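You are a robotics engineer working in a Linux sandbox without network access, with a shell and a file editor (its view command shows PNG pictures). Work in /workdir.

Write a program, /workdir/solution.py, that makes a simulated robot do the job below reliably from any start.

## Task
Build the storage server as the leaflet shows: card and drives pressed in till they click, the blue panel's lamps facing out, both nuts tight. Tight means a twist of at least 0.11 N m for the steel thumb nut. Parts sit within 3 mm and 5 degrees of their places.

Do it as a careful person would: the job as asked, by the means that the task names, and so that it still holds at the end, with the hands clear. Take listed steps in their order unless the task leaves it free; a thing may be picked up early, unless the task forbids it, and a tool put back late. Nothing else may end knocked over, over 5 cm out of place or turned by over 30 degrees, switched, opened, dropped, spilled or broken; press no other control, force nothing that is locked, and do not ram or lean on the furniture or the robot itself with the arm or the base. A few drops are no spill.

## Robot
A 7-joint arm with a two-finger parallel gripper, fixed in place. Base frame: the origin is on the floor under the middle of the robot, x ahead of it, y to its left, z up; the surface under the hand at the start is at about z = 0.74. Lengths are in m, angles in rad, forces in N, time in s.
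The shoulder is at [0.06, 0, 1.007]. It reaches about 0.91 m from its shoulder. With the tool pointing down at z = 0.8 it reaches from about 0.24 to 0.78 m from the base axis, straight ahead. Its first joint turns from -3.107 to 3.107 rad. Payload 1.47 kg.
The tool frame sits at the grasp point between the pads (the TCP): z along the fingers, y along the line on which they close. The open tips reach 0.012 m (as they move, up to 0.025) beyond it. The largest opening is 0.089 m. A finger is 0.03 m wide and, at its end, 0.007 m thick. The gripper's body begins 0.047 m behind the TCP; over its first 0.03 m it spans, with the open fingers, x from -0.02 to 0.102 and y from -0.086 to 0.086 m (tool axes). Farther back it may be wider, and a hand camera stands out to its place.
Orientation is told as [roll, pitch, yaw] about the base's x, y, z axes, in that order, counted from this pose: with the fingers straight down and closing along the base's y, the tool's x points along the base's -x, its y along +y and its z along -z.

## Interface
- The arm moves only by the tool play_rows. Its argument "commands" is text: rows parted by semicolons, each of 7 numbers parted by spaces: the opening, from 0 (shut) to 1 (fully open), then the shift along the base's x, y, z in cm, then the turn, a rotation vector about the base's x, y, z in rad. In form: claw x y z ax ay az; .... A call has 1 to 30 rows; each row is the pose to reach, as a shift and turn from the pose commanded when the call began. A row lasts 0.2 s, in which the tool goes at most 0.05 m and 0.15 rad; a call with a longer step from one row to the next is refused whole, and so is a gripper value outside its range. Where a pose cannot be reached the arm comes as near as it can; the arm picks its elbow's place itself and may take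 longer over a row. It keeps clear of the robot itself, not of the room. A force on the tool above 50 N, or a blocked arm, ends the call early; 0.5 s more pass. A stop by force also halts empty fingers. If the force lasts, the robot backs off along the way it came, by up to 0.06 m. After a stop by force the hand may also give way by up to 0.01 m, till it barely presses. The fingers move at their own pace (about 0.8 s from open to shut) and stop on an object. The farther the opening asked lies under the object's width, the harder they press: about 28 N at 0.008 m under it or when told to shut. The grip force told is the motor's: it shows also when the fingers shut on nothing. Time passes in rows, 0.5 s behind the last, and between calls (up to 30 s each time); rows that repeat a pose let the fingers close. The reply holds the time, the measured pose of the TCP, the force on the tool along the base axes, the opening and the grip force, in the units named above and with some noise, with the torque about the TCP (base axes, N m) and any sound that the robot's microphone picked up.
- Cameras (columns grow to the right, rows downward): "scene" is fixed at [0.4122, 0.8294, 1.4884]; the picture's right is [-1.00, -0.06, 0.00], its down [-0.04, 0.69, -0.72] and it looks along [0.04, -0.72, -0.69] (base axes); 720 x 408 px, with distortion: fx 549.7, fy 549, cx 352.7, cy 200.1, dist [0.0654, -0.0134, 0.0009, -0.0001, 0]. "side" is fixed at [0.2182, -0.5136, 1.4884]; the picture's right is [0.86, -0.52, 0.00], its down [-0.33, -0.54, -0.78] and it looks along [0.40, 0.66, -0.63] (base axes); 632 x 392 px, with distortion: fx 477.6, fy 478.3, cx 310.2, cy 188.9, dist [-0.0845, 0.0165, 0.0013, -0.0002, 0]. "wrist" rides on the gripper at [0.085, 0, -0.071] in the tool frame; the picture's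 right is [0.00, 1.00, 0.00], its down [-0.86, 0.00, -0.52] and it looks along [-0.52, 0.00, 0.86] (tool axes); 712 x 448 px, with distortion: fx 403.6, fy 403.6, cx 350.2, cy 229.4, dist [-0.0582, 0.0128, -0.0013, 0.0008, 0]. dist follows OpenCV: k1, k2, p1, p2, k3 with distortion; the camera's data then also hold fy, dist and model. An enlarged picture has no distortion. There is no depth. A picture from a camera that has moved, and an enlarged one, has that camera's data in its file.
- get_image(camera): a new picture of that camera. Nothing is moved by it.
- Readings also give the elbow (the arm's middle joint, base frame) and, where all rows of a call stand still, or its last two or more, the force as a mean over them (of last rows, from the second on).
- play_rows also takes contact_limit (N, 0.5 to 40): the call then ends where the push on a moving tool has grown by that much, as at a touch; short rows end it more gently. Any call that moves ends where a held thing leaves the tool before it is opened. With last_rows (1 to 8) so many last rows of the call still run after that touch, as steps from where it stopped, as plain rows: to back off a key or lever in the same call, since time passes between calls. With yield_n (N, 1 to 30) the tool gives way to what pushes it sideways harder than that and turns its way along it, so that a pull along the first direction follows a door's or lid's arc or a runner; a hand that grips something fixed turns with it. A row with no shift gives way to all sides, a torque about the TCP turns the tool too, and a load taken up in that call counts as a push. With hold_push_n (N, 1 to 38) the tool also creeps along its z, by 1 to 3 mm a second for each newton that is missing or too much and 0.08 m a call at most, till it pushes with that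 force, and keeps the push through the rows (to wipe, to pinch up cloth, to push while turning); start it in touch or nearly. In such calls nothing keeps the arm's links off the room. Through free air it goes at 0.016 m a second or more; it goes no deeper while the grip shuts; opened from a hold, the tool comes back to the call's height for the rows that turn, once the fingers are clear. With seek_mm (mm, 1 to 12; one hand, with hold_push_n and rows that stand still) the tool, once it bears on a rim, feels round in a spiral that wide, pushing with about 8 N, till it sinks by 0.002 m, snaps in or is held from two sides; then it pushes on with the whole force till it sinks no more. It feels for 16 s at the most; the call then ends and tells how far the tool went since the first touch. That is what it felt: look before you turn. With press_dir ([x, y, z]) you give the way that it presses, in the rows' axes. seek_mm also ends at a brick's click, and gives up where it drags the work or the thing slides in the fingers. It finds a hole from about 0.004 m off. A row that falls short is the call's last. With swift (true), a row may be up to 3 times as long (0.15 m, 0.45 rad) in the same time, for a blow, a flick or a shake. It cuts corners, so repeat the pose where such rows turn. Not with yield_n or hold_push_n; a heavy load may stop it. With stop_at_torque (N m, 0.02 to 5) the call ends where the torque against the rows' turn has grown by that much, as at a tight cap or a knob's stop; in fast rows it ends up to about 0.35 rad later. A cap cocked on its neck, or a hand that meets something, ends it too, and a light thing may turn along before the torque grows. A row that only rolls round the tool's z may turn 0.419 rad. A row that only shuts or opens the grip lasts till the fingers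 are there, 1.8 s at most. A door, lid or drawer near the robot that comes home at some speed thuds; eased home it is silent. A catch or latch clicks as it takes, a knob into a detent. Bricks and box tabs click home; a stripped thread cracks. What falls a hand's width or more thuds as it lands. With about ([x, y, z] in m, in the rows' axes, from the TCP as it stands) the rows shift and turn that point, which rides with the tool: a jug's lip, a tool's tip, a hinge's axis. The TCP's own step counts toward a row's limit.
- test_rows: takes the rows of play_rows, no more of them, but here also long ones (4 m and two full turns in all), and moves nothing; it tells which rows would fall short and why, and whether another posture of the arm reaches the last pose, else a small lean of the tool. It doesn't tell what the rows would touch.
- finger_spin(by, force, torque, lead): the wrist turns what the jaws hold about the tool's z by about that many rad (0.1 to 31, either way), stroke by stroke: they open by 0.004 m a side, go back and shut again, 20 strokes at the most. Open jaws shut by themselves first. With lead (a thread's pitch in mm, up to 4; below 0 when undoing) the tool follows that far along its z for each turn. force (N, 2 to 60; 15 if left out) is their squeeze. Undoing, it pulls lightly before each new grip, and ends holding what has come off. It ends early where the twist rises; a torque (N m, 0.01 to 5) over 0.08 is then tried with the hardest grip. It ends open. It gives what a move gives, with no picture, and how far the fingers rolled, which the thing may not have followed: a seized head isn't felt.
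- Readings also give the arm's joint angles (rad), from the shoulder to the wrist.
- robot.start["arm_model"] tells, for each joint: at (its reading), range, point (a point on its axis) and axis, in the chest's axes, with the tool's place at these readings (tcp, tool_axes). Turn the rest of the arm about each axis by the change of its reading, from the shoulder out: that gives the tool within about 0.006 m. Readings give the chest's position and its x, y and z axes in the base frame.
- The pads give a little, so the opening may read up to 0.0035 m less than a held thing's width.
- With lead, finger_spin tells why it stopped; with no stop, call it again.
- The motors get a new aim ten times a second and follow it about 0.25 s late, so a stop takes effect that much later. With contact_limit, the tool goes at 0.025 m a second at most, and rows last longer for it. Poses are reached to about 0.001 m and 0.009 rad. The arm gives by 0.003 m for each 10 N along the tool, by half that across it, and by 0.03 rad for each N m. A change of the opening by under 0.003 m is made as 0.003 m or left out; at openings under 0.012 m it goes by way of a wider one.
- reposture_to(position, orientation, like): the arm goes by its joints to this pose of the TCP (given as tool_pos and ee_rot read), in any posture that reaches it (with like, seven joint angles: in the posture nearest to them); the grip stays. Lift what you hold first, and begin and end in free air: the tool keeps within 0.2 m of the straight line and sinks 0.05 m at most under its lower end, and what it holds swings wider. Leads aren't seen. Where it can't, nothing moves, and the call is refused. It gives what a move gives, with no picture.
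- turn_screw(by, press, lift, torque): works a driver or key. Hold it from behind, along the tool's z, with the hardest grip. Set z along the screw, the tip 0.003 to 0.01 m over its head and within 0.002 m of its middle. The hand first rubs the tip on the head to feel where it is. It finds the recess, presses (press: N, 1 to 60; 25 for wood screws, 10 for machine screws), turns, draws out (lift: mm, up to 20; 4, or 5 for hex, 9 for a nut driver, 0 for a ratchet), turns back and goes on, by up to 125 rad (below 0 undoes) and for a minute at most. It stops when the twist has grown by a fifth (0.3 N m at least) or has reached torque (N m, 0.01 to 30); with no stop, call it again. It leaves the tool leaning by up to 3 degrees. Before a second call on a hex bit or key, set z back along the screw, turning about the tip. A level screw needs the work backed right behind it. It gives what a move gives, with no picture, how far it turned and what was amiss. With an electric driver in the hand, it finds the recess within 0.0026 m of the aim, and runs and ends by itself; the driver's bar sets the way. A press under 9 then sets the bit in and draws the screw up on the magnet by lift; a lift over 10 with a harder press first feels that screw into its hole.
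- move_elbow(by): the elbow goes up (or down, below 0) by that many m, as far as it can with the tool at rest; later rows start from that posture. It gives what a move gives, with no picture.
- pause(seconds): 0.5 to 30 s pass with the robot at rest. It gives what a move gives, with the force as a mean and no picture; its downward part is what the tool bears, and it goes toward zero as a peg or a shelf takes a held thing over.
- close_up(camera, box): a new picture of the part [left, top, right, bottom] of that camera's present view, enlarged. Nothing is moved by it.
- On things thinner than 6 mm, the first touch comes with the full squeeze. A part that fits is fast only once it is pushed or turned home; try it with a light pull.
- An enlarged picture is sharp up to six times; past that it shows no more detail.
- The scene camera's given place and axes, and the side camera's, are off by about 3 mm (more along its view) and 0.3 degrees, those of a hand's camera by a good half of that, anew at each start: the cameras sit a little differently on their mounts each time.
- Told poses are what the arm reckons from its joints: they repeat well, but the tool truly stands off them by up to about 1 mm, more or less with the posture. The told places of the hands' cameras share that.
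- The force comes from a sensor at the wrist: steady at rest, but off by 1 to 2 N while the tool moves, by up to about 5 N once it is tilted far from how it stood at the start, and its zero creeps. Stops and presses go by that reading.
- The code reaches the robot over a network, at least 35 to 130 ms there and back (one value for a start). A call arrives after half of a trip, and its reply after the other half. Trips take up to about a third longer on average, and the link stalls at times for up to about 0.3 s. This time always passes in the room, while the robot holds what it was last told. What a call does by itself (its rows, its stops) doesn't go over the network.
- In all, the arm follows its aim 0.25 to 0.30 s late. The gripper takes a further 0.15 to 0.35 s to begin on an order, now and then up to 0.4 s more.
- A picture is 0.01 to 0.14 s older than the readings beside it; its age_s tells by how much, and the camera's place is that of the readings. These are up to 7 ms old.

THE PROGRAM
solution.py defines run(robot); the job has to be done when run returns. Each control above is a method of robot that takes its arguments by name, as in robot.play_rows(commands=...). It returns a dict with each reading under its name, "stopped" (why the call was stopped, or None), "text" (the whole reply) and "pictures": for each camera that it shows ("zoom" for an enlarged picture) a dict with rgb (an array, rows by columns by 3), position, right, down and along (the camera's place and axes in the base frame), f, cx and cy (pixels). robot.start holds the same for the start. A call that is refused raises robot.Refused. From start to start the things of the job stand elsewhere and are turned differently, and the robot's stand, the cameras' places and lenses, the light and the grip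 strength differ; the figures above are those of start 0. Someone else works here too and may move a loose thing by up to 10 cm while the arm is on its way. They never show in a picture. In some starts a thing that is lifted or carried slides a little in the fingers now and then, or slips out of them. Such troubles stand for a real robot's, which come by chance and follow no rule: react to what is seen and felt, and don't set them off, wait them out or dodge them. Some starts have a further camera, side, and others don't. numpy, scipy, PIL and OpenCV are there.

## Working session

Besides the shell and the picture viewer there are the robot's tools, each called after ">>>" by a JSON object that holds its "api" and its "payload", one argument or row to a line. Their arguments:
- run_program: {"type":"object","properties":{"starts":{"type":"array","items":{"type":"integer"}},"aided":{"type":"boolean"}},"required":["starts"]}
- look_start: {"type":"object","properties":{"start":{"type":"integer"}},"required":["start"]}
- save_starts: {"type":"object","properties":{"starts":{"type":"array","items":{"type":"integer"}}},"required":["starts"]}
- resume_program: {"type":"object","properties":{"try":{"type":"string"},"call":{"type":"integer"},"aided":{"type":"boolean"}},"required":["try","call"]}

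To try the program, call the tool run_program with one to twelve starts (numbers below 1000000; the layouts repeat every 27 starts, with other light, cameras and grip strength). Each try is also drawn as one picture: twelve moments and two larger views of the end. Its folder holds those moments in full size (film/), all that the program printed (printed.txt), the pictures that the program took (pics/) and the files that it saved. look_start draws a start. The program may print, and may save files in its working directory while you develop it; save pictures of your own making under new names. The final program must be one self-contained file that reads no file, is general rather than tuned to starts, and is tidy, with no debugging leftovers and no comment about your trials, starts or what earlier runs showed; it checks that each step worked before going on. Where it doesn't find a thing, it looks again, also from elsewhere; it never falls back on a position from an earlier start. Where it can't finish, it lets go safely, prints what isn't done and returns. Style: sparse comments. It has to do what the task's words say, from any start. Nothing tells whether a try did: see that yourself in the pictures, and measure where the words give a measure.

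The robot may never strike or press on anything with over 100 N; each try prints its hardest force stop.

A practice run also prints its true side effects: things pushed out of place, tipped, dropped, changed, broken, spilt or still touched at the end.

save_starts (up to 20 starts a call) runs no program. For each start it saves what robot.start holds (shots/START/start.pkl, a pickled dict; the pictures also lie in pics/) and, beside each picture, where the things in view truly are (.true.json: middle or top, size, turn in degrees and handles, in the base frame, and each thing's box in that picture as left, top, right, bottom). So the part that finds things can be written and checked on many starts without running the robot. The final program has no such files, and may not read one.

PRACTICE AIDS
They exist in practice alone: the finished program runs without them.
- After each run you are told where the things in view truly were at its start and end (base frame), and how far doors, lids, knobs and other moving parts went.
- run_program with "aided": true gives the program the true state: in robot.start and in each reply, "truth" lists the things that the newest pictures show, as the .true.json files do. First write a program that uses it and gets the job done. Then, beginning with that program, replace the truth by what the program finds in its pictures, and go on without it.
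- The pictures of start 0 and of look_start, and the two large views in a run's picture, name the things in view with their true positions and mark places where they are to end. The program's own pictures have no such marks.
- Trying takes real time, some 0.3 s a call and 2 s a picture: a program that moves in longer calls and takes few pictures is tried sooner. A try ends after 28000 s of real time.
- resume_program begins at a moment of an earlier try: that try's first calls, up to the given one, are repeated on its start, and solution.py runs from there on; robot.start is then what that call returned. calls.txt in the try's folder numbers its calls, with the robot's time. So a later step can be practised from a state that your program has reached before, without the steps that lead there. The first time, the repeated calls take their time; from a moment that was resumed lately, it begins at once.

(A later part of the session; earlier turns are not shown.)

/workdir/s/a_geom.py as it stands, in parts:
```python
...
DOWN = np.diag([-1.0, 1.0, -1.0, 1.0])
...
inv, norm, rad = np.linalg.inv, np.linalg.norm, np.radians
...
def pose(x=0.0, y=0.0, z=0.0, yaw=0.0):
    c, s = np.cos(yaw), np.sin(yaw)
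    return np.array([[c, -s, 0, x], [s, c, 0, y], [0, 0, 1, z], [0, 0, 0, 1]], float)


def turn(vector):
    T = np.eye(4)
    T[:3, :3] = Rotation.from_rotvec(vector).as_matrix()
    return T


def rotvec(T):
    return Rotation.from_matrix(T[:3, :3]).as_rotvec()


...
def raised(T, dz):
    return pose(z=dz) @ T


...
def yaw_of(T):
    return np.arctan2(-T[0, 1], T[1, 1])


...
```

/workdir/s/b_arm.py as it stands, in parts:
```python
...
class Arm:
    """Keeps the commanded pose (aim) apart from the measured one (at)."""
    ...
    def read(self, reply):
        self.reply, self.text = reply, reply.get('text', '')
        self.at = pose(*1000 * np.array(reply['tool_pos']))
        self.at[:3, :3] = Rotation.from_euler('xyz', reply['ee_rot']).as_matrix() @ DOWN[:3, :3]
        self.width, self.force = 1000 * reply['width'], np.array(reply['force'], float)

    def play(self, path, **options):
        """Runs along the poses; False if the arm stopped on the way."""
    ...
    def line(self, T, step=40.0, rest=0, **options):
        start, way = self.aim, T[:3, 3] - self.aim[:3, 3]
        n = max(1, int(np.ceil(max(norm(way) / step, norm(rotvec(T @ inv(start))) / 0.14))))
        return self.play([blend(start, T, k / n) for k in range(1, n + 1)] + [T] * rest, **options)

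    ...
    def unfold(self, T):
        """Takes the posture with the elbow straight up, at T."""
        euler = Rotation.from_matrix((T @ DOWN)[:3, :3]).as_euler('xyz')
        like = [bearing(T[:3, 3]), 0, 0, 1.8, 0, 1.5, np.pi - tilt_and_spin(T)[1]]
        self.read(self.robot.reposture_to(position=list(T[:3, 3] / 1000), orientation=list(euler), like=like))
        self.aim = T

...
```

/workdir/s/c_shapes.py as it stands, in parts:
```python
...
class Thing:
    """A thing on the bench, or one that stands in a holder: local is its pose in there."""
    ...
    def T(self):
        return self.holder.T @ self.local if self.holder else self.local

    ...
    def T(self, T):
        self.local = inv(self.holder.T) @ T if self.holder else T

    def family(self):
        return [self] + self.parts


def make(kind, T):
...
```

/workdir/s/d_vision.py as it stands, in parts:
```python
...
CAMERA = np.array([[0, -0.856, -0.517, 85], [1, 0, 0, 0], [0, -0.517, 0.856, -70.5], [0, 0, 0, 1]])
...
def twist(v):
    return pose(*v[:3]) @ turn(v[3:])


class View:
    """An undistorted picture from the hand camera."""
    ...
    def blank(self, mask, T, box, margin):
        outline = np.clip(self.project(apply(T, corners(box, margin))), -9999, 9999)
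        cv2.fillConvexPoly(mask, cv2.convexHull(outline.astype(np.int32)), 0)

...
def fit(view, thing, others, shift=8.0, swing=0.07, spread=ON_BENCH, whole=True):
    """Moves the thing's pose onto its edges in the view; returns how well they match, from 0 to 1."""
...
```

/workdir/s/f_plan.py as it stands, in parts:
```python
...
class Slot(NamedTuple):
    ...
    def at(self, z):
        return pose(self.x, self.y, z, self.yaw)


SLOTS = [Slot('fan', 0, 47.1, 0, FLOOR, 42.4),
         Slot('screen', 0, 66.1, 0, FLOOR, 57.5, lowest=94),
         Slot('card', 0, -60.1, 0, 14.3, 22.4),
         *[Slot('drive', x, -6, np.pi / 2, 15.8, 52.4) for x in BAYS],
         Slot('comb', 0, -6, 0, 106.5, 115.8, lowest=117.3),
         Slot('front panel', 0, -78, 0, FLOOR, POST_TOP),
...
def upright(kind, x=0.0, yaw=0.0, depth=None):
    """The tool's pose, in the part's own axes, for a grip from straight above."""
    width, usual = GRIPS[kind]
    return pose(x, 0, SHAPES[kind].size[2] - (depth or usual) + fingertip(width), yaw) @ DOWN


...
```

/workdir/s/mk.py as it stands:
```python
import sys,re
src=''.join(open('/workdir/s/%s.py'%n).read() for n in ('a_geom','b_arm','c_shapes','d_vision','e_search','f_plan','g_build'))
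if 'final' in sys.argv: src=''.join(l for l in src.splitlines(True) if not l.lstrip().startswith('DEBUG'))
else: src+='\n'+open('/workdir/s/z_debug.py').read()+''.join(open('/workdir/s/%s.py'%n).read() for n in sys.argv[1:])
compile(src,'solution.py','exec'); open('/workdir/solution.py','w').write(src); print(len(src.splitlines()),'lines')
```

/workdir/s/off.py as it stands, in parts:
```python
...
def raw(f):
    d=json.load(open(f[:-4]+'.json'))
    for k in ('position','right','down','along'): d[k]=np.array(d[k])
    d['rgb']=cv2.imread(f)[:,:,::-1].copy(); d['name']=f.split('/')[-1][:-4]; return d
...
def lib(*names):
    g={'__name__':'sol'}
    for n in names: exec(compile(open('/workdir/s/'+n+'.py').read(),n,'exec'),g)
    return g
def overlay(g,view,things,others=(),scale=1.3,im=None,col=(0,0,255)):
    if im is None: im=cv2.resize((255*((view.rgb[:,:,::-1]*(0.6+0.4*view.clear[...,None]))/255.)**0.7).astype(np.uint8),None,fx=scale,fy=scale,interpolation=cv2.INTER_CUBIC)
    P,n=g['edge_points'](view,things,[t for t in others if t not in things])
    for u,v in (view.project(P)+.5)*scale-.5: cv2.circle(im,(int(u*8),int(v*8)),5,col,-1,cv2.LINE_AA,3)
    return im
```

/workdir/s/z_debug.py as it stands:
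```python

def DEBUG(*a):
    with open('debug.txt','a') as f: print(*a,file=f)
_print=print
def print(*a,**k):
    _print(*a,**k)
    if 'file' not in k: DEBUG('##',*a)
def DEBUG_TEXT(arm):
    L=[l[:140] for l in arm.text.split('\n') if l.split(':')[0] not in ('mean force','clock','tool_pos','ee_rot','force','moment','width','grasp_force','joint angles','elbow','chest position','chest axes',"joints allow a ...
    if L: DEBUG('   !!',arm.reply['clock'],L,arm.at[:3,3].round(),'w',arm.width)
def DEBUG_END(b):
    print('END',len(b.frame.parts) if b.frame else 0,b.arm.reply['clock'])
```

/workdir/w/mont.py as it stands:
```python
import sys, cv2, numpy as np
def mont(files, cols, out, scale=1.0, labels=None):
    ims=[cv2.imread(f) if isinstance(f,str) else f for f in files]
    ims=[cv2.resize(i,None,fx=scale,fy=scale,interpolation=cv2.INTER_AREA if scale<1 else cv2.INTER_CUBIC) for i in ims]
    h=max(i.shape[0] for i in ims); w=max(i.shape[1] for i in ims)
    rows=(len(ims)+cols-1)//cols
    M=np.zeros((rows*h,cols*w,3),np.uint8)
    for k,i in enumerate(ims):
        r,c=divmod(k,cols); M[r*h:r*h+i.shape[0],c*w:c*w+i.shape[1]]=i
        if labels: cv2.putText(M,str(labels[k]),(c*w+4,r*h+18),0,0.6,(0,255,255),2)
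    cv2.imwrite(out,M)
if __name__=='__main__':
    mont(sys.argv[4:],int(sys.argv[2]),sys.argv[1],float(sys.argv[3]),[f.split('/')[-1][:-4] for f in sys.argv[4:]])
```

View /workdir/w/m.png

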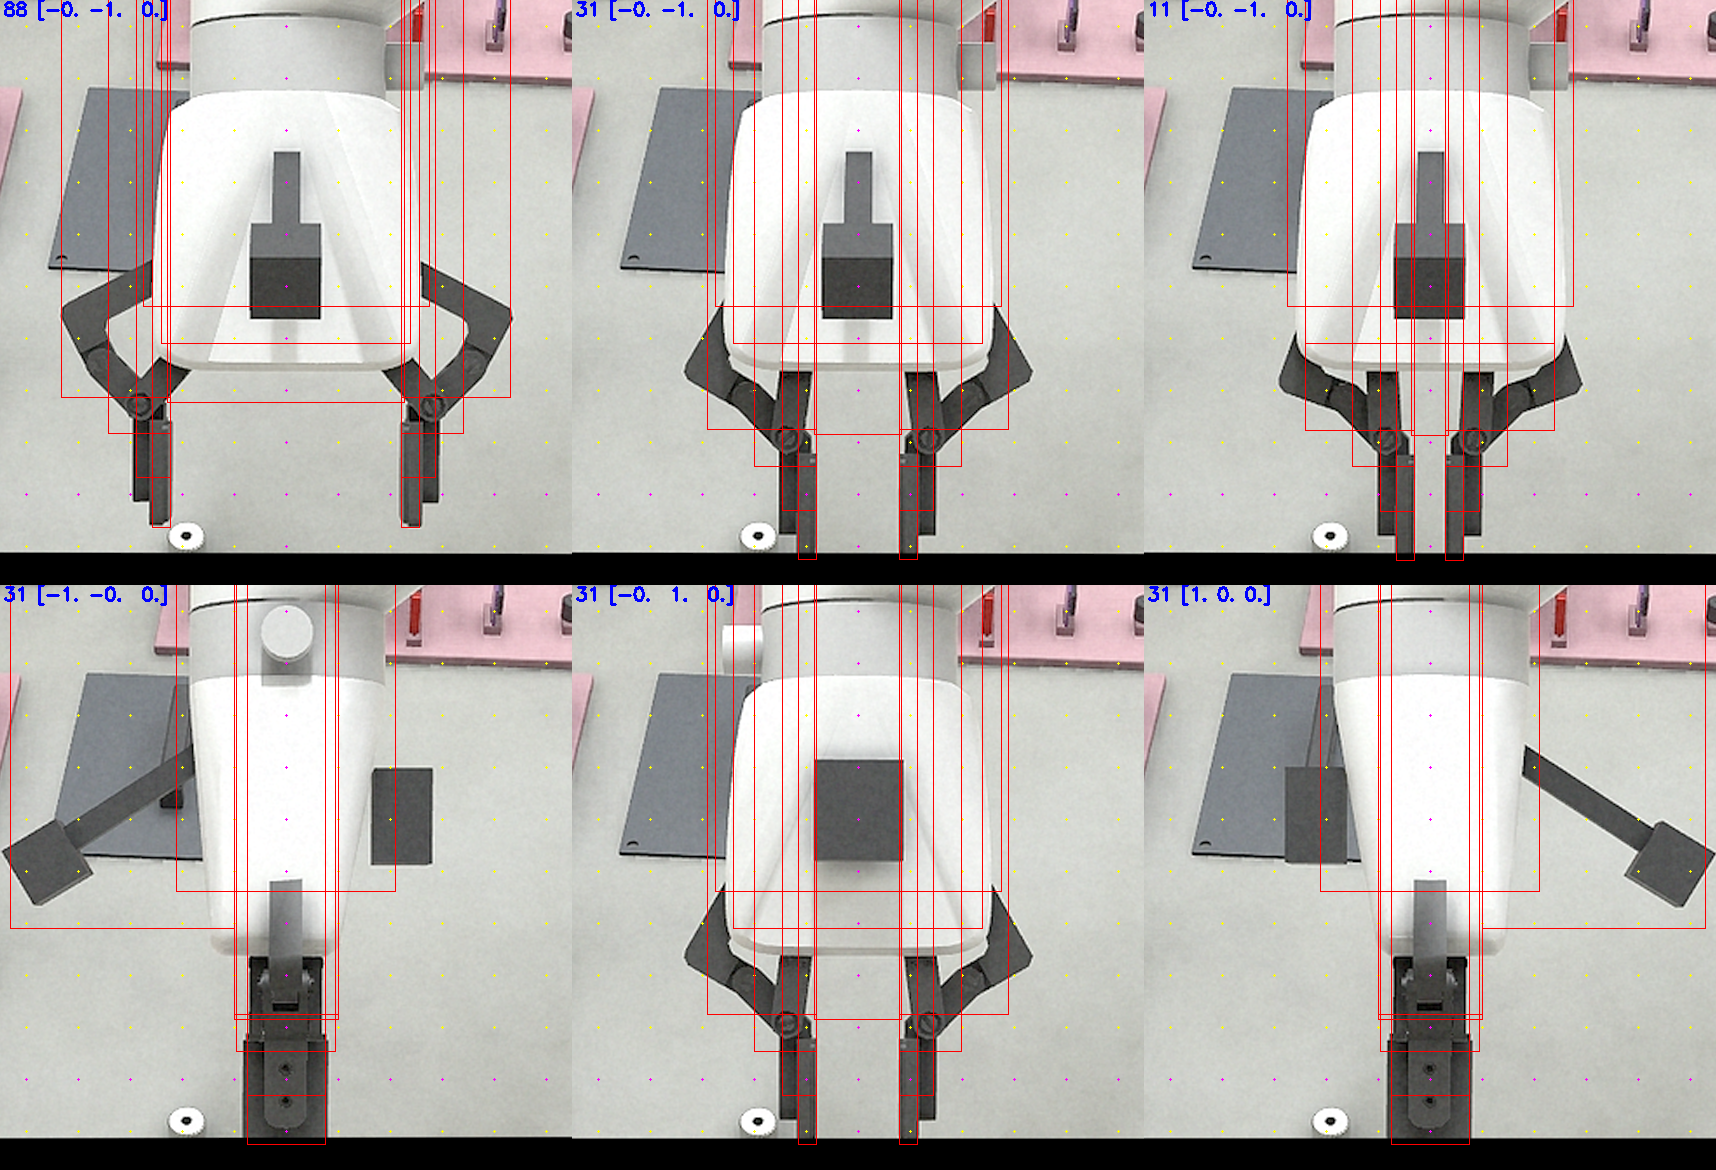

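```bash
cd /workdir/runs/018_start111; python3 - <<'EOF'
import cv2,numpy as np,glob,re
fs=[f for f in sorted(glob.glob('pics/*wrist.png'))]
print([f[5:8] for f in fs])
L=[l.split()[:3] for l in open('debug.txt') if l.startswith('  sight') or l.startswith('==') or l.startswith(' grip')]
print(' | '.join(' '.join(l[:2]) for l in L))
EOF
```

```text
['000', '005', '007', '010', '012', '015', '018', '020', '023', '025', '035', '037', '052', '054', '074', '082', '086', '099', '107', '110', '124', '132', '136', '155', '166', '170', '177', '197', '206', '209', '232', '239', '242', '262', '271', '274', '296', '308', '315', '323', '330', '344', '346', '362', '376', '384', '399', '406', '421', '429', '444', '460', '471', '487', '508', '515', '535', '543']
sight frame | sight lid | sight comb | sight nut | sight nut | sight frame | grip frame | == fan | sight comb | sight drive | grip drive | sight drive | grip fan | sight frame | sight frame | == screen | sight drive | grip screen | sight frame | sight frame | == card | sight drive | grip card | sight frame | sight frame | == drive | sight drive | grip drive | sight frame | sight frame | sight frame | == drive | sight drive | grip drive | sight frame | sight frame | == drive | sight drive | grip drive | sight frame | sight frame | == drive | sight drive | grip drive | sight frame | sight frame | == comb | sight comb | grip comb | sight frame | sight frame | sight frame | sight frame | == front | sight lid | sight nut | sight lid | grip lid | sight panel | grip front | sight panel | grip front | sight frame | == vented | sight panel | grip vented | sight frame | == side | sight panel | grip side | sight frame | == side | sight panel | grip side | sight panel | grip side | sight frame | == lid | sight lid | grip lid | == nut | sight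 nut | grip nut | sight frame | == nut | sight nut | grip nut | sight frame
```

```bash
cd /workdir/runs/018_start111; python3 - <<'EOF'
import cv2,numpy as np
ims=[]
for n,x0,x1 in (('107',290,416),('132',310,396),('166',310,396),('170',310,396),('308',280,426),('406',310,396),('429',310,396),('460',310,396),('515',290,416),('543',290,416)):
    im=cv2.imread('pics/%s_wrist.png'%n)[30:448,x0:x1]
    im=cv2.resize((255*(im/255.)**0.7).astype(np.uint8),None,fx=1.7,fy=1.9,interpolation=cv2.INTER_CUBIC)
    cv2.putText(im,n,(2,16),0,0.6,(0,255,255),2); ims.append(im)
cv2.imwrite('/workdir/w/m.png',np.hstack(ims))
EOF
```

```text
(no output)
```

View /workdir/w/m.png

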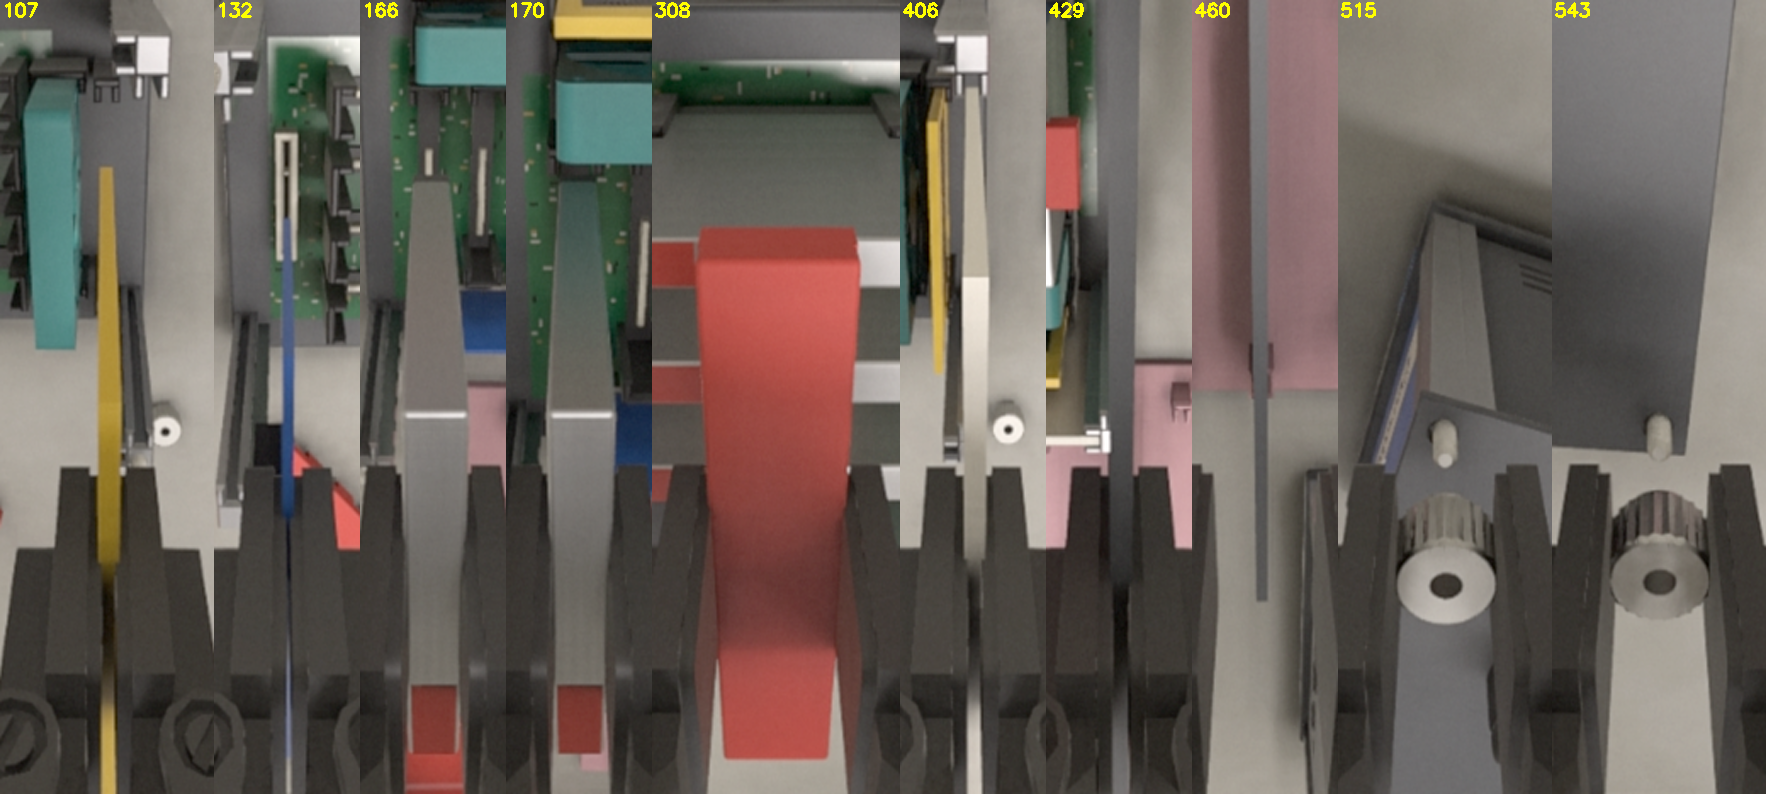

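```bash
cd /workdir/runs/018_start111; grep -n finger_spin calls.txt; awk '$2>475 && $2<500' calls.txt | tr '\n' ';'; cd /workdir/s; cat > x_seek.py <<'EOF'

def run(robot):
    arm=Arm(robot); arm.opening=0; z=arm.at.copy()
    r=robot.play_rows(commands=';'.join(['0 0 0 0 0 0 0']*3),hold_push_n=8,seek_mm=3)
    arm.read(r); print(r['text']); print((arm.at-z)[:3,3].round(1))
EOF
python3 mk.py x_seek
```

```text
474:474 898.3 s finger_spin
475:475 958.1 s finger_spin
476:476 1000.1 s finger_spin
496:496 1072.1 s finger_spin
497:497 1074.2 s finger_spin
268 479.3 s play_rows;269 480.9 s play_rows;270 481.0 s get_image;271 483.1 s play_rows;272 484.1 s play_rows;273 485.1 s play_rows;274 486.2 s play_rows;275 488.3 s play_rows;276 489.5 s play_rows;277 489.6 s get_image;278 491.6 s play_rows;279 492.6 s play_rows;280 493.6 s play_rows;281 494.7 s play_rows;282 496.6 s play_rows;283 497.9 s play_rows;284 498.0 s get_image;285 499.7 s play_rows;1352 lines
```

>>> {"api": "resume_program", "payload": {
  "try": "018_start111",
  "call": 495
}}

```text
start 111: the program ran to its end; ended at 1046 s after 1 calls; force stops 0; side effects: server nut0 is still touched; picture: runs/020_start111/film.png
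truly, at the start (base frame, m): server frame middle [0.685, 0.09, 0.807], turned 177.0 degrees; server fan middle [0.686, 0.354, 0.788], turned -94.0 degrees; dust screen middle [0.68, 0.26, 0.796], turned -94.0 degrees; drive comb middle [0.514, 0.137, 0.748], turned -142.0 degrees; front panel middle [0.706, -0.127, 0.803], turned -93.0 degrees; vented panel middle [0.743, -0.129, 0.803], turned -93.0 degrees; side panel middle [0.78, -0.131, 0.803], turned -93.0 degrees; side panel middle [0.817, -0.133, 0.803], turned -93.0 degrees; server lid middle [0.591, -0.125, 0.754], turned 0.0 degrees; hard drive middle [0.587, 0.379, 0.798], turned -94.0 degrees; hard drive middle [0.585, 0.335, 0.798], turned -94.0 degrees; hard drive middle [0.582, 0.291, 0.798], turned -94.0 degrees; hard drive middle [0.579, 0.247, 0.798], turned -94.0 degrees; controller card middle [0.49, 0.319, 0.777], turned -94.0 degrees; steel thumb nut middle [0.536, 0.0, 0.747], turned -69.0 degrees; steel thumb nut middle [0.469, 0.039, 0.747], turned -147.0 degrees
truly, at the end (base frame, m): server frame middle [0.667, 0.092, 0.807], turned 177.0 degrees; server fan middle [0.665, 0.045, 0.792], turned 177.0 degrees; dust screen middle [0.664, 0.026, 0.8], turned 177.0 degrees; drive comb middle [0.668, 0.099, 0.854], turned -3.0 degrees; front panel middle [0.672, 0.169, 0.807], turned 177.0 degrees; vented panel middle [0.664, 0.013, 0.807], turned 177.0 degrees; side panel middle [0.608, 0.095, 0.807], turned 87.0 degrees; side panel middle [0.728, 0.089, 0.807], turned 87.0 degrees; server lid middle [0.668, 0.092, 0.878], turned 177.0 degrees; hard drive middle [0.632, 0.1, 0.806], turned 177.0 degrees; hard drive middle [0.656, 0.098, 0.806], turned 177.0 degrees; hard drive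 middle [0.68, 0.097, 0.806], turned 177.0 degrees; hard drive middle [0.704, 0.096, 0.806], turned 177.0 degrees; controller card middle [0.671, 0.155, 0.784], turned 177.0 degrees; steel thumb nut middle [0.603, 0.017, 0.879], turned 69.0 degrees; steel thumb nut middle [0.732, 0.166, 0.874], turned -60.0 degrees
clock: 1045.7
tool_pos: [0.6027, 0.0169, 0.897]
ee_rot: [0.002, 0.0, -3.109]
force: [0.6, -0.3, -0.1]
mean force: [-1.16, -0.16, 7.3]
moment: [0.01, 0.02, 0.0]
width: 0.0164
grasp_force: 27.9
joint angles: [0.152, 0.312, -0.134, 1.852, 0.047, 0.981, -0.033]
elbow: [0.1991, 0.0142, 1.2702]
joints allow a turn about the tool's z of: [3.665, -3.142]
the tool went since the first touch: [-0.0027, -0.0009, -0.0049]
chest position: [0.0, -0.0001, 1.0069]
chest axes: [[1.0, 0.0, 0.0], [0.0, 1.0, 0.0], [0.0, 0.0, 1.0]]
stopped in row 3: it sank and bears again, or is held from two sides; the commanded pose is now the measured one
[-2.3 -0.9 -4.8]
```

>>> {"api": "resume_program", "payload": {
  "try": "018_start111",
  "call": 275
}}

```text
start 111: the program ran to its end; ended at 503 s after 1 calls; force stops 0; side effects: server comb is still touched; picture: runs/021_start111/film.png
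truly, at the start (base frame, m): server frame middle [0.685, 0.09, 0.807], turned 177.0 degrees; server fan middle [0.686, 0.354, 0.788], turned -94.0 degrees; dust screen middle [0.68, 0.26, 0.796], turned -94.0 degrees; drive comb middle [0.514, 0.137, 0.748], turned -142.0 degrees; front panel middle [0.706, -0.127, 0.803], turned -93.0 degrees; vented panel middle [0.743, -0.129, 0.803], turned -93.0 degrees; side panel middle [0.78, -0.131, 0.803], turned -93.0 degrees; side panel middle [0.817, -0.133, 0.803], turned -93.0 degrees; server lid middle [0.591, -0.125, 0.754], turned 0.0 degrees; hard drive middle [0.587, 0.379, 0.798], turned -94.0 degrees; hard drive middle [0.585, 0.335, 0.798], turned -94.0 degrees; hard drive middle [0.582, 0.291, 0.798], turned -94.0 degrees; hard drive middle [0.579, 0.247, 0.798], turned -94.0 degrees; controller card middle [0.49, 0.319, 0.777], turned -94.0 degrees; steel thumb nut middle [0.536, 0.0, 0.747], turned -69.0 degrees; steel thumb nut middle [0.469, 0.039, 0.747], turned -147.0 degrees
truly, at the end (base frame, m): server frame middle [0.667, 0.092, 0.808], turned 177.0 degrees; server fan middle [0.664, 0.045, 0.792], turned 177.0 degrees; dust screen middle [0.663, 0.026, 0.8], turned 177.0 degrees; drive comb middle [0.665, 0.089, 0.86], turned -3.0 degrees; front panel middle [0.706, -0.127, 0.803], turned -93.0 degrees; vented panel middle [0.743, -0.129, 0.803], turned -93.0 degrees; side panel middle [0.78, -0.131, 0.803], turned -93.0 degrees; side panel middle [0.817, -0.133, 0.803], turned -93.0 degrees; server lid middle [0.591, -0.125, 0.754], turned 0.0 degrees; hard drive middle [0.631, 0.1, 0.806], turned 177.0 degrees; hard drive middle [0.655, 0.098, 0.806], turned 177.0 degrees; hard drive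 middle [0.679, 0.097, 0.806], turned 177.0 degrees; hard drive middle [0.703, 0.096, 0.806], turned 177.0 degrees; controller card middle [0.67, 0.155, 0.784], turned 177.0 degrees; steel thumb nut middle [0.536, 0.0, 0.747], turned -69.0 degrees; steel thumb nut middle [0.469, 0.039, 0.747], turned -147.0 degrees
clock: 503.3
tool_pos: [0.6622, 0.0887, 0.8819]
ee_rot: [0.005, 0.017, 3.093]
force: [12.0, 0.8, 5.0]
mean force: [-0.27, -0.96, 7.1]
moment: [0.19, -0.24, -0.15]
width: 0.022
grasp_force: 27.9
joint angles: [0.141, 0.531, 0.01, 1.567, -0.016, 1.026, 0.206]
elbow: [0.2521, 0.0282, 1.2332]
joints allow a turn about the tool's z of: [3.316, -3.665]
the tool went since the first touch: [-0.0041, -0.009, -0.0007]
chest position: [0.0002, -0.0001, 1.0069]
chest axes: [[1.0, 0.0, -0.0002], [0.0, 1.0, 0.0], [0.0002, 0.0, 1.0]]
[-5.  -8.7 -2.5]
```

```bash
cd /workdir/s; grep calibrate ../runs/018_start111/debug.txt; cat > t5.py <<'EOF'
import off,cv2,numpy as np,sys
g=off.lib('a_geom','c_shapes','d_vision','e_search','f_plan'); globals().update(g)
run='018_start111'
L=[l for l in open(f'/workdir/runs/{run}/debug.txt').read().split('calibrate [')][-1].split(']')[0].split()
mount=np.array([float(x) for x in L[6:]])*([1]*3+[1e-3]*3)
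ims=[]
for n,k,w in (('308',7,22),('323',7,22),('515',13,18),('543',14,18)):
    v=View(off.raw(f'/workdir/runs/{run}/pics/{n}_wrist.png'),w); v.T=v.told@twist(mount)
    fr=make('frame',pose(667.3,92.2,739.7,rad(177)))
    for s in SLOTS[:k]: Thing(s.kind,s.at(s.seat),fr)
    held=Thing(SLOTS[k].kind,v.told@inv(CAMERA)@inv(upright(SLOTS[k].kind)))
    for box in held.shape.boxes: v.blank(v.clear,held.T,box+[(0,0,-8),(0,0,0)],1.5)
    m=fit(v,fr,fr.family(),8,0.06,(20,20,.7,.003,.003,.2)); print(n,m,fr.T[:3,3],np.degrees(yaw_of(fr.T)))
    ims.append(off.overlay(g,v,fr.family(),scale=1.25))
cv2.imwrite('/workdir/w/m.png',np.vstack([np.hstack(ims[:2]),np.hstack(ims[2:])]))
EOF
python3 t5.py
```

```text
calibrate [-1.9 -1.2  0.  -0.1  0.6  0.4 -0.7 -1.4 -0.9  0.8  0.3  0.2] 0.38
calibrate [-0.   0.   0.  -0.1  0.6  0.  -0.7 -1.8 -0.2  0.8  0.3  0.2] 0.38
308 0.490382080743906 [666.95935365  91.50772287 739.08506872] 176.82466488884094
323 0.4778298439809999 [667.19062541  91.66707192 739.26565532] 176.81493845727096
515 0.4075030868384235 [667.2753319   91.70003608 738.82426107] 176.77094559681748
543 0.46223505072170457 [668.32610751  92.29592818 739.4131545 ] 176.8391009257735
```

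View /workdir/w/m.png

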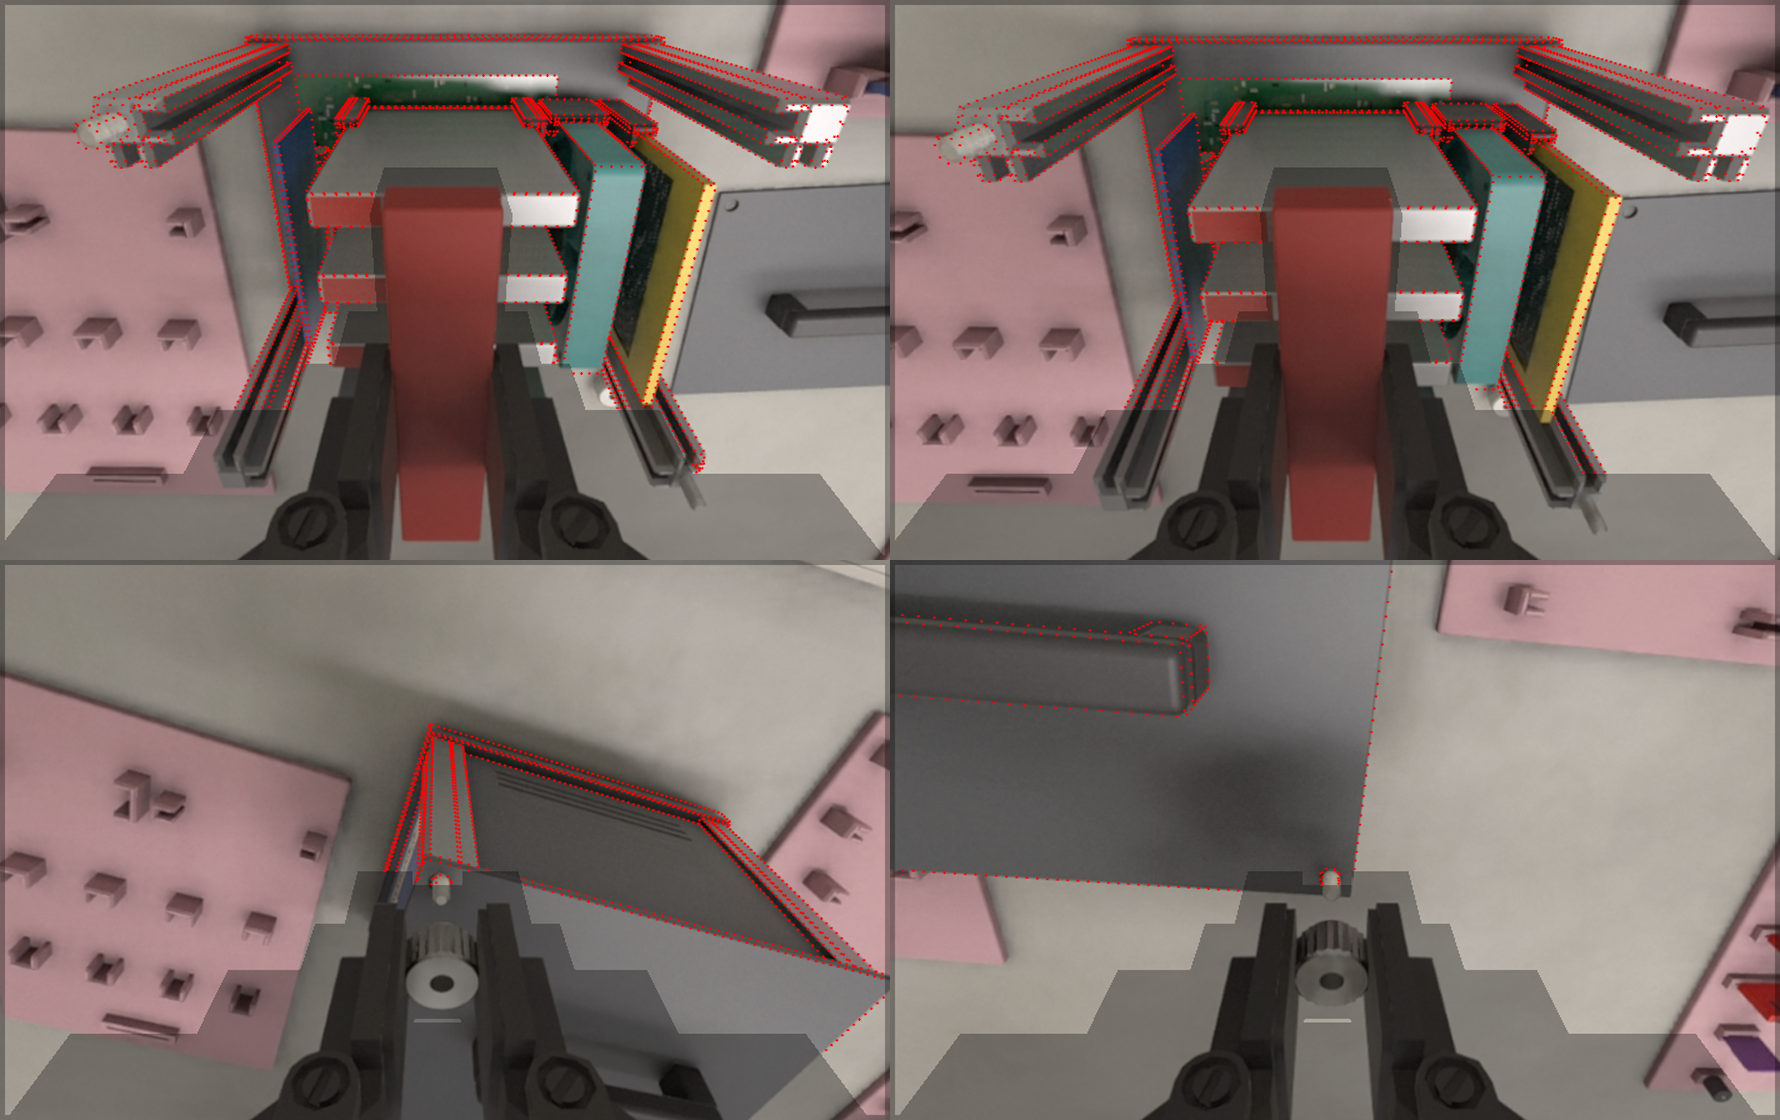

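```bash
cd /workdir/s; cat > x_small.py <<'EOF'

def run(robot):
    arm=Arm(robot); arm.opening=12
    T=pose(640,0,1000,np.pi)@DOWN
    arm.unfold(T); arm.line(T,rest=2)
    def e(): return np.r_[(arm.at-arm.aim)[:3,3], 1e3*rotvec(arm.at@inv(arm.aim))]
    np.set_printoptions(precision=1,suppress=True,linewidth=200)
    for ax in (1,0):
        out=[]
        for s in (0,.3,.6,.9,1.2,1.5,1.8,1.5,1.2,.9,.6,.3,0,-.3,-.6,-.9,0):
            v=np.zeros(3); v[ax]=s; arm.line(pose(*v)@T,rest=1); out.append((arm.at-T)[ax,3])
        print('axis',ax,np.array(out))
    for k in range(3):
        arm.line(raised(T,40),rest=1); print('up',e())
        arm.line(raised(T,20),rest=1); print('down',e())
        arm.line(raised(T,20),rest=3); print('wait',e())
        arm.line(raised(T,15),step=2.5,contact_limit=4); print('slow',e())
        arm.line(raised(T,10),step=2.5,contact_limit=4); print('slow',e())
        arm.line(raised(T,5),step=2.5,contact_limit=4); print('slow',e())
        arm.line(raised(T,0),step=2.5,contact_limit=4); print('slow',e())
        T=pose(-30,60)@T
EOF
python3 mk.py x_small
```

```text
1368 lines
```

>>> {"api": "run_program", "payload": {
  "starts": [111]
}}

```text
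start 111: the program ran to its end; ended at 64 s after 57 calls; force stops 0; side effects: none; picture: runs/022_start111/film.png
truly, at the start (base frame, m): server frame middle [0.685, 0.09, 0.807], turned 177.0 degrees; server fan middle [0.686, 0.354, 0.788], turned -94.0 degrees; dust screen middle [0.68, 0.26, 0.796], turned -94.0 degrees; drive comb middle [0.514, 0.137, 0.748], turned -142.0 degrees; front panel middle [0.706, -0.127, 0.803], turned -93.0 degrees; vented panel middle [0.743, -0.129, 0.803], turned -93.0 degrees; side panel middle [0.78, -0.131, 0.803], turned -93.0 degrees; side panel middle [0.817, -0.133, 0.803], turned -93.0 degrees; server lid middle [0.591, -0.125, 0.754], turned 0.0 degrees; hard drive middle [0.587, 0.379, 0.798], turned -94.0 degrees; hard drive middle [0.585, 0.335, 0.798], turned -94.0 degrees; hard drive middle [0.582, 0.291, 0.798], turned -94.0 degrees; hard drive middle [0.579, 0.247, 0.798], turned -94.0 degrees; controller card middle [0.49, 0.319, 0.777], turned -94.0 degrees; steel thumb nut middle [0.536, 0.0, 0.747], turned -69.0 degrees; steel thumb nut middle [0.469, 0.039, 0.747], turned -147.0 degrees
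truly, at the end (base frame, m): server frame middle [0.685, 0.09, 0.807], turned 177.0 degrees; server fan middle [0.686, 0.354, 0.788], turned -94.0 degrees; dust screen middle [0.68, 0.26, 0.796], turned -94.0 degrees; drive comb middle [0.514, 0.137, 0.748], turned -142.0 degrees; front panel middle [0.706, -0.127, 0.803], turned -93.0 degrees; vented panel middle [0.743, -0.129, 0.803], turned -93.0 degrees; side panel middle [0.78, -0.131, 0.803], turned -93.0 degrees; side panel middle [0.817, -0.133, 0.803], turned -93.0 degrees; server lid middle [0.591, -0.125, 0.754], turned 0.0 degrees; hard drive middle [0.587, 0.379, 0.798], turned -94.0 degrees; hard drive middle [0.585, 0.335, 0.798], turned -94.0 degrees; hard drive middle [0.582, 0.291, 0.798], turned -94.0 degrees; hard drive middle [0.579, 0.247, 0.798], turned -94.0 degrees; controller card middle [0.49, 0.319, 0.777], turned -94.0 degrees; steel thumb nut middle [0.536, 0.0, 0.747], turned -69.0 degrees; steel thumb nut middle [0.469, 0.039, 0.747], turned -147.0 degrees
axis 1 [ 0.1  0.7  0.6  0.6  0.6  1.7  1.7  1.7  1.7  1.6  0.7  0.7  0.7 -0.1 -0.8 -0.7  0.1]
axis 0 [ 0.6  0.6  0.6  0.6  0.6  1.3  1.3  1.3  1.3  1.3  1.3 -0.1 -0.1 -0.1 -0.1 -0.8 -0.1]
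up [ 0.1 -0.2  0.1 -2.   4.   3.6]
down [-0.2 -0.3  0.2 -2.   4.   3.6]
wait [-0.2 -0.2  0.2 -2.   4.   3.6]
slow [ 0.   0.   0.2 -2.   4.   3.6]
slow [ 0.2 -0.2  0.  -2.   4.   3.6]
slow [ 0.  -0.3  0.2 -2.   4.   3.6]
slow [ 0.1 -0.3 -0.4 -2.   4.   3.6]
up [-0.2  0.5  0.  -1.  -0.   1.6]
down [ 0.   0.3 -0.1 -1.   2.   1.6]
wait [ 0.   0.3  0.  -1.   2.   1.6]
slow [ 0.1  0.4  0.1 -1.   2.   1.6]
slow [-0.3  0.3 -0.2 -1.   2.   1.6]
slow [ 0.   0.6  0.1 -1.   2.   1.6]
slow [-0.2  0.1 -0.3 -1.   2.   1.6]
up [ 0.2  0.3  0.3 -1.   2.   1.6]
down [ 0.5  0.1 -0.2 -1.   2.   1.6]
wait [ 0.6  0.1  0.1 -1.   2.   1.6]
slow [ 0.6 -0.1  0.4 -1.   2.   1.6]
slow [ 0.5 -0.1 -0.1 -1.   2.   1.6]
slow [-0.3 -0.1 -0.3 -1.   2.   1.6]
slow [ 0.3 -0.1  0.  -1.   2.   1.6]
```

```bash
cd /workdir/s; cat > x_small.py <<'EOF'

def run(robot):
    arm=Arm(robot); arm.opening=12
    T=pose(640,0,1000,np.pi)@DOWN
    arm.unfold(T); arm.line(T,rest=2)
    def e(): return np.r_[(arm.at-arm.aim)[:3,3], 1e3*rotvec(arm.at@inv(arm.aim))]
    np.set_printoptions(precision=1,suppress=True,linewidth=200)
    rng=np.random.default_rng(0)
    for name,kick,rows in (('none',None,0),('pos3',[3,3,3,0,0,0],1),('pos3rot20',[3,3,3,.02,.02,.02],1),('pos6rot40',[6,6,6,.04,.04,.04],1),('pos2rot12x2',[2,2,2,.012,.012,.012],2)):
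        E=[];E2=[]
        for k in range(8):
            Q=pose(*rng.uniform(-30,30,3))@T@turn(rng.uniform(-.03,.03,3))
            arm.line(Q,rest=1)
            if kick:
                K=turn(kick[3:])@Q; K[:3,3]=Q[:3,3]+kick[:3]
                arm.play([K]*rows+[Q])
            E.append(e())
            arm.line(raised(Q,-12),step=2.5,contact_limit=4); E2.append(e())
        print(name,np.mean(E,0),np.std(E,0),'| after descent',np.mean(E2,0),np.std(E2,0),'change',np.std(np.array(E2)-E,0))
EOF
python3 mk.py x_small
```

```text
1366 lines
```

>>> {"api": "run_program", "payload": {
  "starts": [111]
}}

```text
start 111: the program ran to its end; ended at 154 s after 114 calls; force stops 0; side effects: none; picture: runs/023_start111/film.png
truly, at the start (base frame, m): server frame middle [0.685, 0.09, 0.807], turned 177.0 degrees; server fan middle [0.686, 0.354, 0.788], turned -94.0 degrees; dust screen middle [0.68, 0.26, 0.796], turned -94.0 degrees; drive comb middle [0.514, 0.137, 0.748], turned -142.0 degrees; front panel middle [0.706, -0.127, 0.803], turned -93.0 degrees; vented panel middle [0.743, -0.129, 0.803], turned -93.0 degrees; side panel middle [0.78, -0.131, 0.803], turned -93.0 degrees; side panel middle [0.817, -0.133, 0.803], turned -93.0 degrees; server lid middle [0.591, -0.125, 0.754], turned 0.0 degrees; hard drive middle [0.587, 0.379, 0.798], turned -94.0 degrees; hard drive middle [0.585, 0.335, 0.798], turned -94.0 degrees; hard drive middle [0.582, 0.291, 0.798], turned -94.0 degrees; hard drive middle [0.579, 0.247, 0.798], turned -94.0 degrees; controller card middle [0.49, 0.319, 0.777], turned -94.0 degrees; steel thumb nut middle [0.536, 0.0, 0.747], turned -69.0 degrees; steel thumb nut middle [0.469, 0.039, 0.747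], turned -147.0 degrees
truly, at the end (base frame, m): server frame middle [0.685, 0.09, 0.807], turned 177.0 degrees; server fan middle [0.686, 0.354, 0.788], turned -94.0 degrees; dust screen middle [0.68, 0.26, 0.796], turned -94.0 degrees; drive comb middle [0.514, 0.137, 0.748], turned -142.0 degrees; front panel middle [0.706, -0.127, 0.803], turned -93.0 degrees; vented panel middle [0.743, -0.129, 0.803], turned -93.0 degrees; side panel middle [0.78, -0.131, 0.803], turned -93.0 degrees; side panel middle [0.817, -0.133, 0.803], turned -93.0 degrees; server lid middle [0.591, -0.125, 0.754], turned 0.0 degrees; hard drive middle [0.587, 0.379, 0.798], turned -94.0 degrees; hard drive middle [0.585, 0.335, 0.798], turned -94.0 degrees; hard drive middle [0.582, 0.291, 0.798], turned -94.0 degrees; hard drive middle [0.579, 0.247, 0.798], turned -94.0 degrees; controller card middle [0.49, 0.319, 0.777], turned -94.0 degrees; steel thumb nut middle [0.536, 0.0, 0.747], turned -69.0 degrees; steel thumb nut middle [0.469, 0.039, 0.747], turned -147.0 degrees
none [-0.3 -0.1  0.1  0.9 -0.6 -0.9] [0.2 0.5 0.3 2.4 2.3 2.3] | after descent [-0.   0.  -0.1  0.6 -0.5 -0.9] [0.2 0.3 0.1 2.3 2.5 2.3] change [0.3 0.6 0.3 0.7 0.8 0. ]
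pos3 [-0.1  0.1  0.2 -0.1 -0.  -0. ] [0.3 0.3 0.2 2.4 1.5 1.7] | after descent [-0.1  0.1 -0.   0.1  0.5 -0. ] [0.2 0.1 0.3 2.3 1.2 1.7] change [0.3 0.3 0.3 0.3 0.9 0. ]
pos3rot20 [-0.5 -0.2  0.2  0.9 -0.5  2.2] [0.3 0.1 0.3 2.2 2.6 2.6] | after descent [-0.1 -0.2 -0.1  1.1 -0.2  2.2] [0.2 0.2 0.3 2.2 2.2 2.6] change [0.4 0.2 0.5 0.7 1.2 0. ]
pos6rot40 [-0.2  0.1 -0.1  0.8  0.5  0.7] [0.2 0.2 0.4 2.2 1.9 1.3] | after descent [-0.2 -0.1  0.   0.7  0.3  1.1] [0.2 0.3 0.3 2.2 1.6 1.8] change [0.3 0.3 0.4 0.3 1.1 0.7]
pos2rot12x2 [-0.3  0.   0.4  0.5  0.3  1.2] [0.3 0.2 0.3 1.6 1.2 0.9] | after descent [-0.3  0.  -0.1  0.5  0.8  0.8] [0.2 0.1 0.2 1.6 1.1 0.8] change [0.3 0.1 0.3 0.  0.7 0.7]
```

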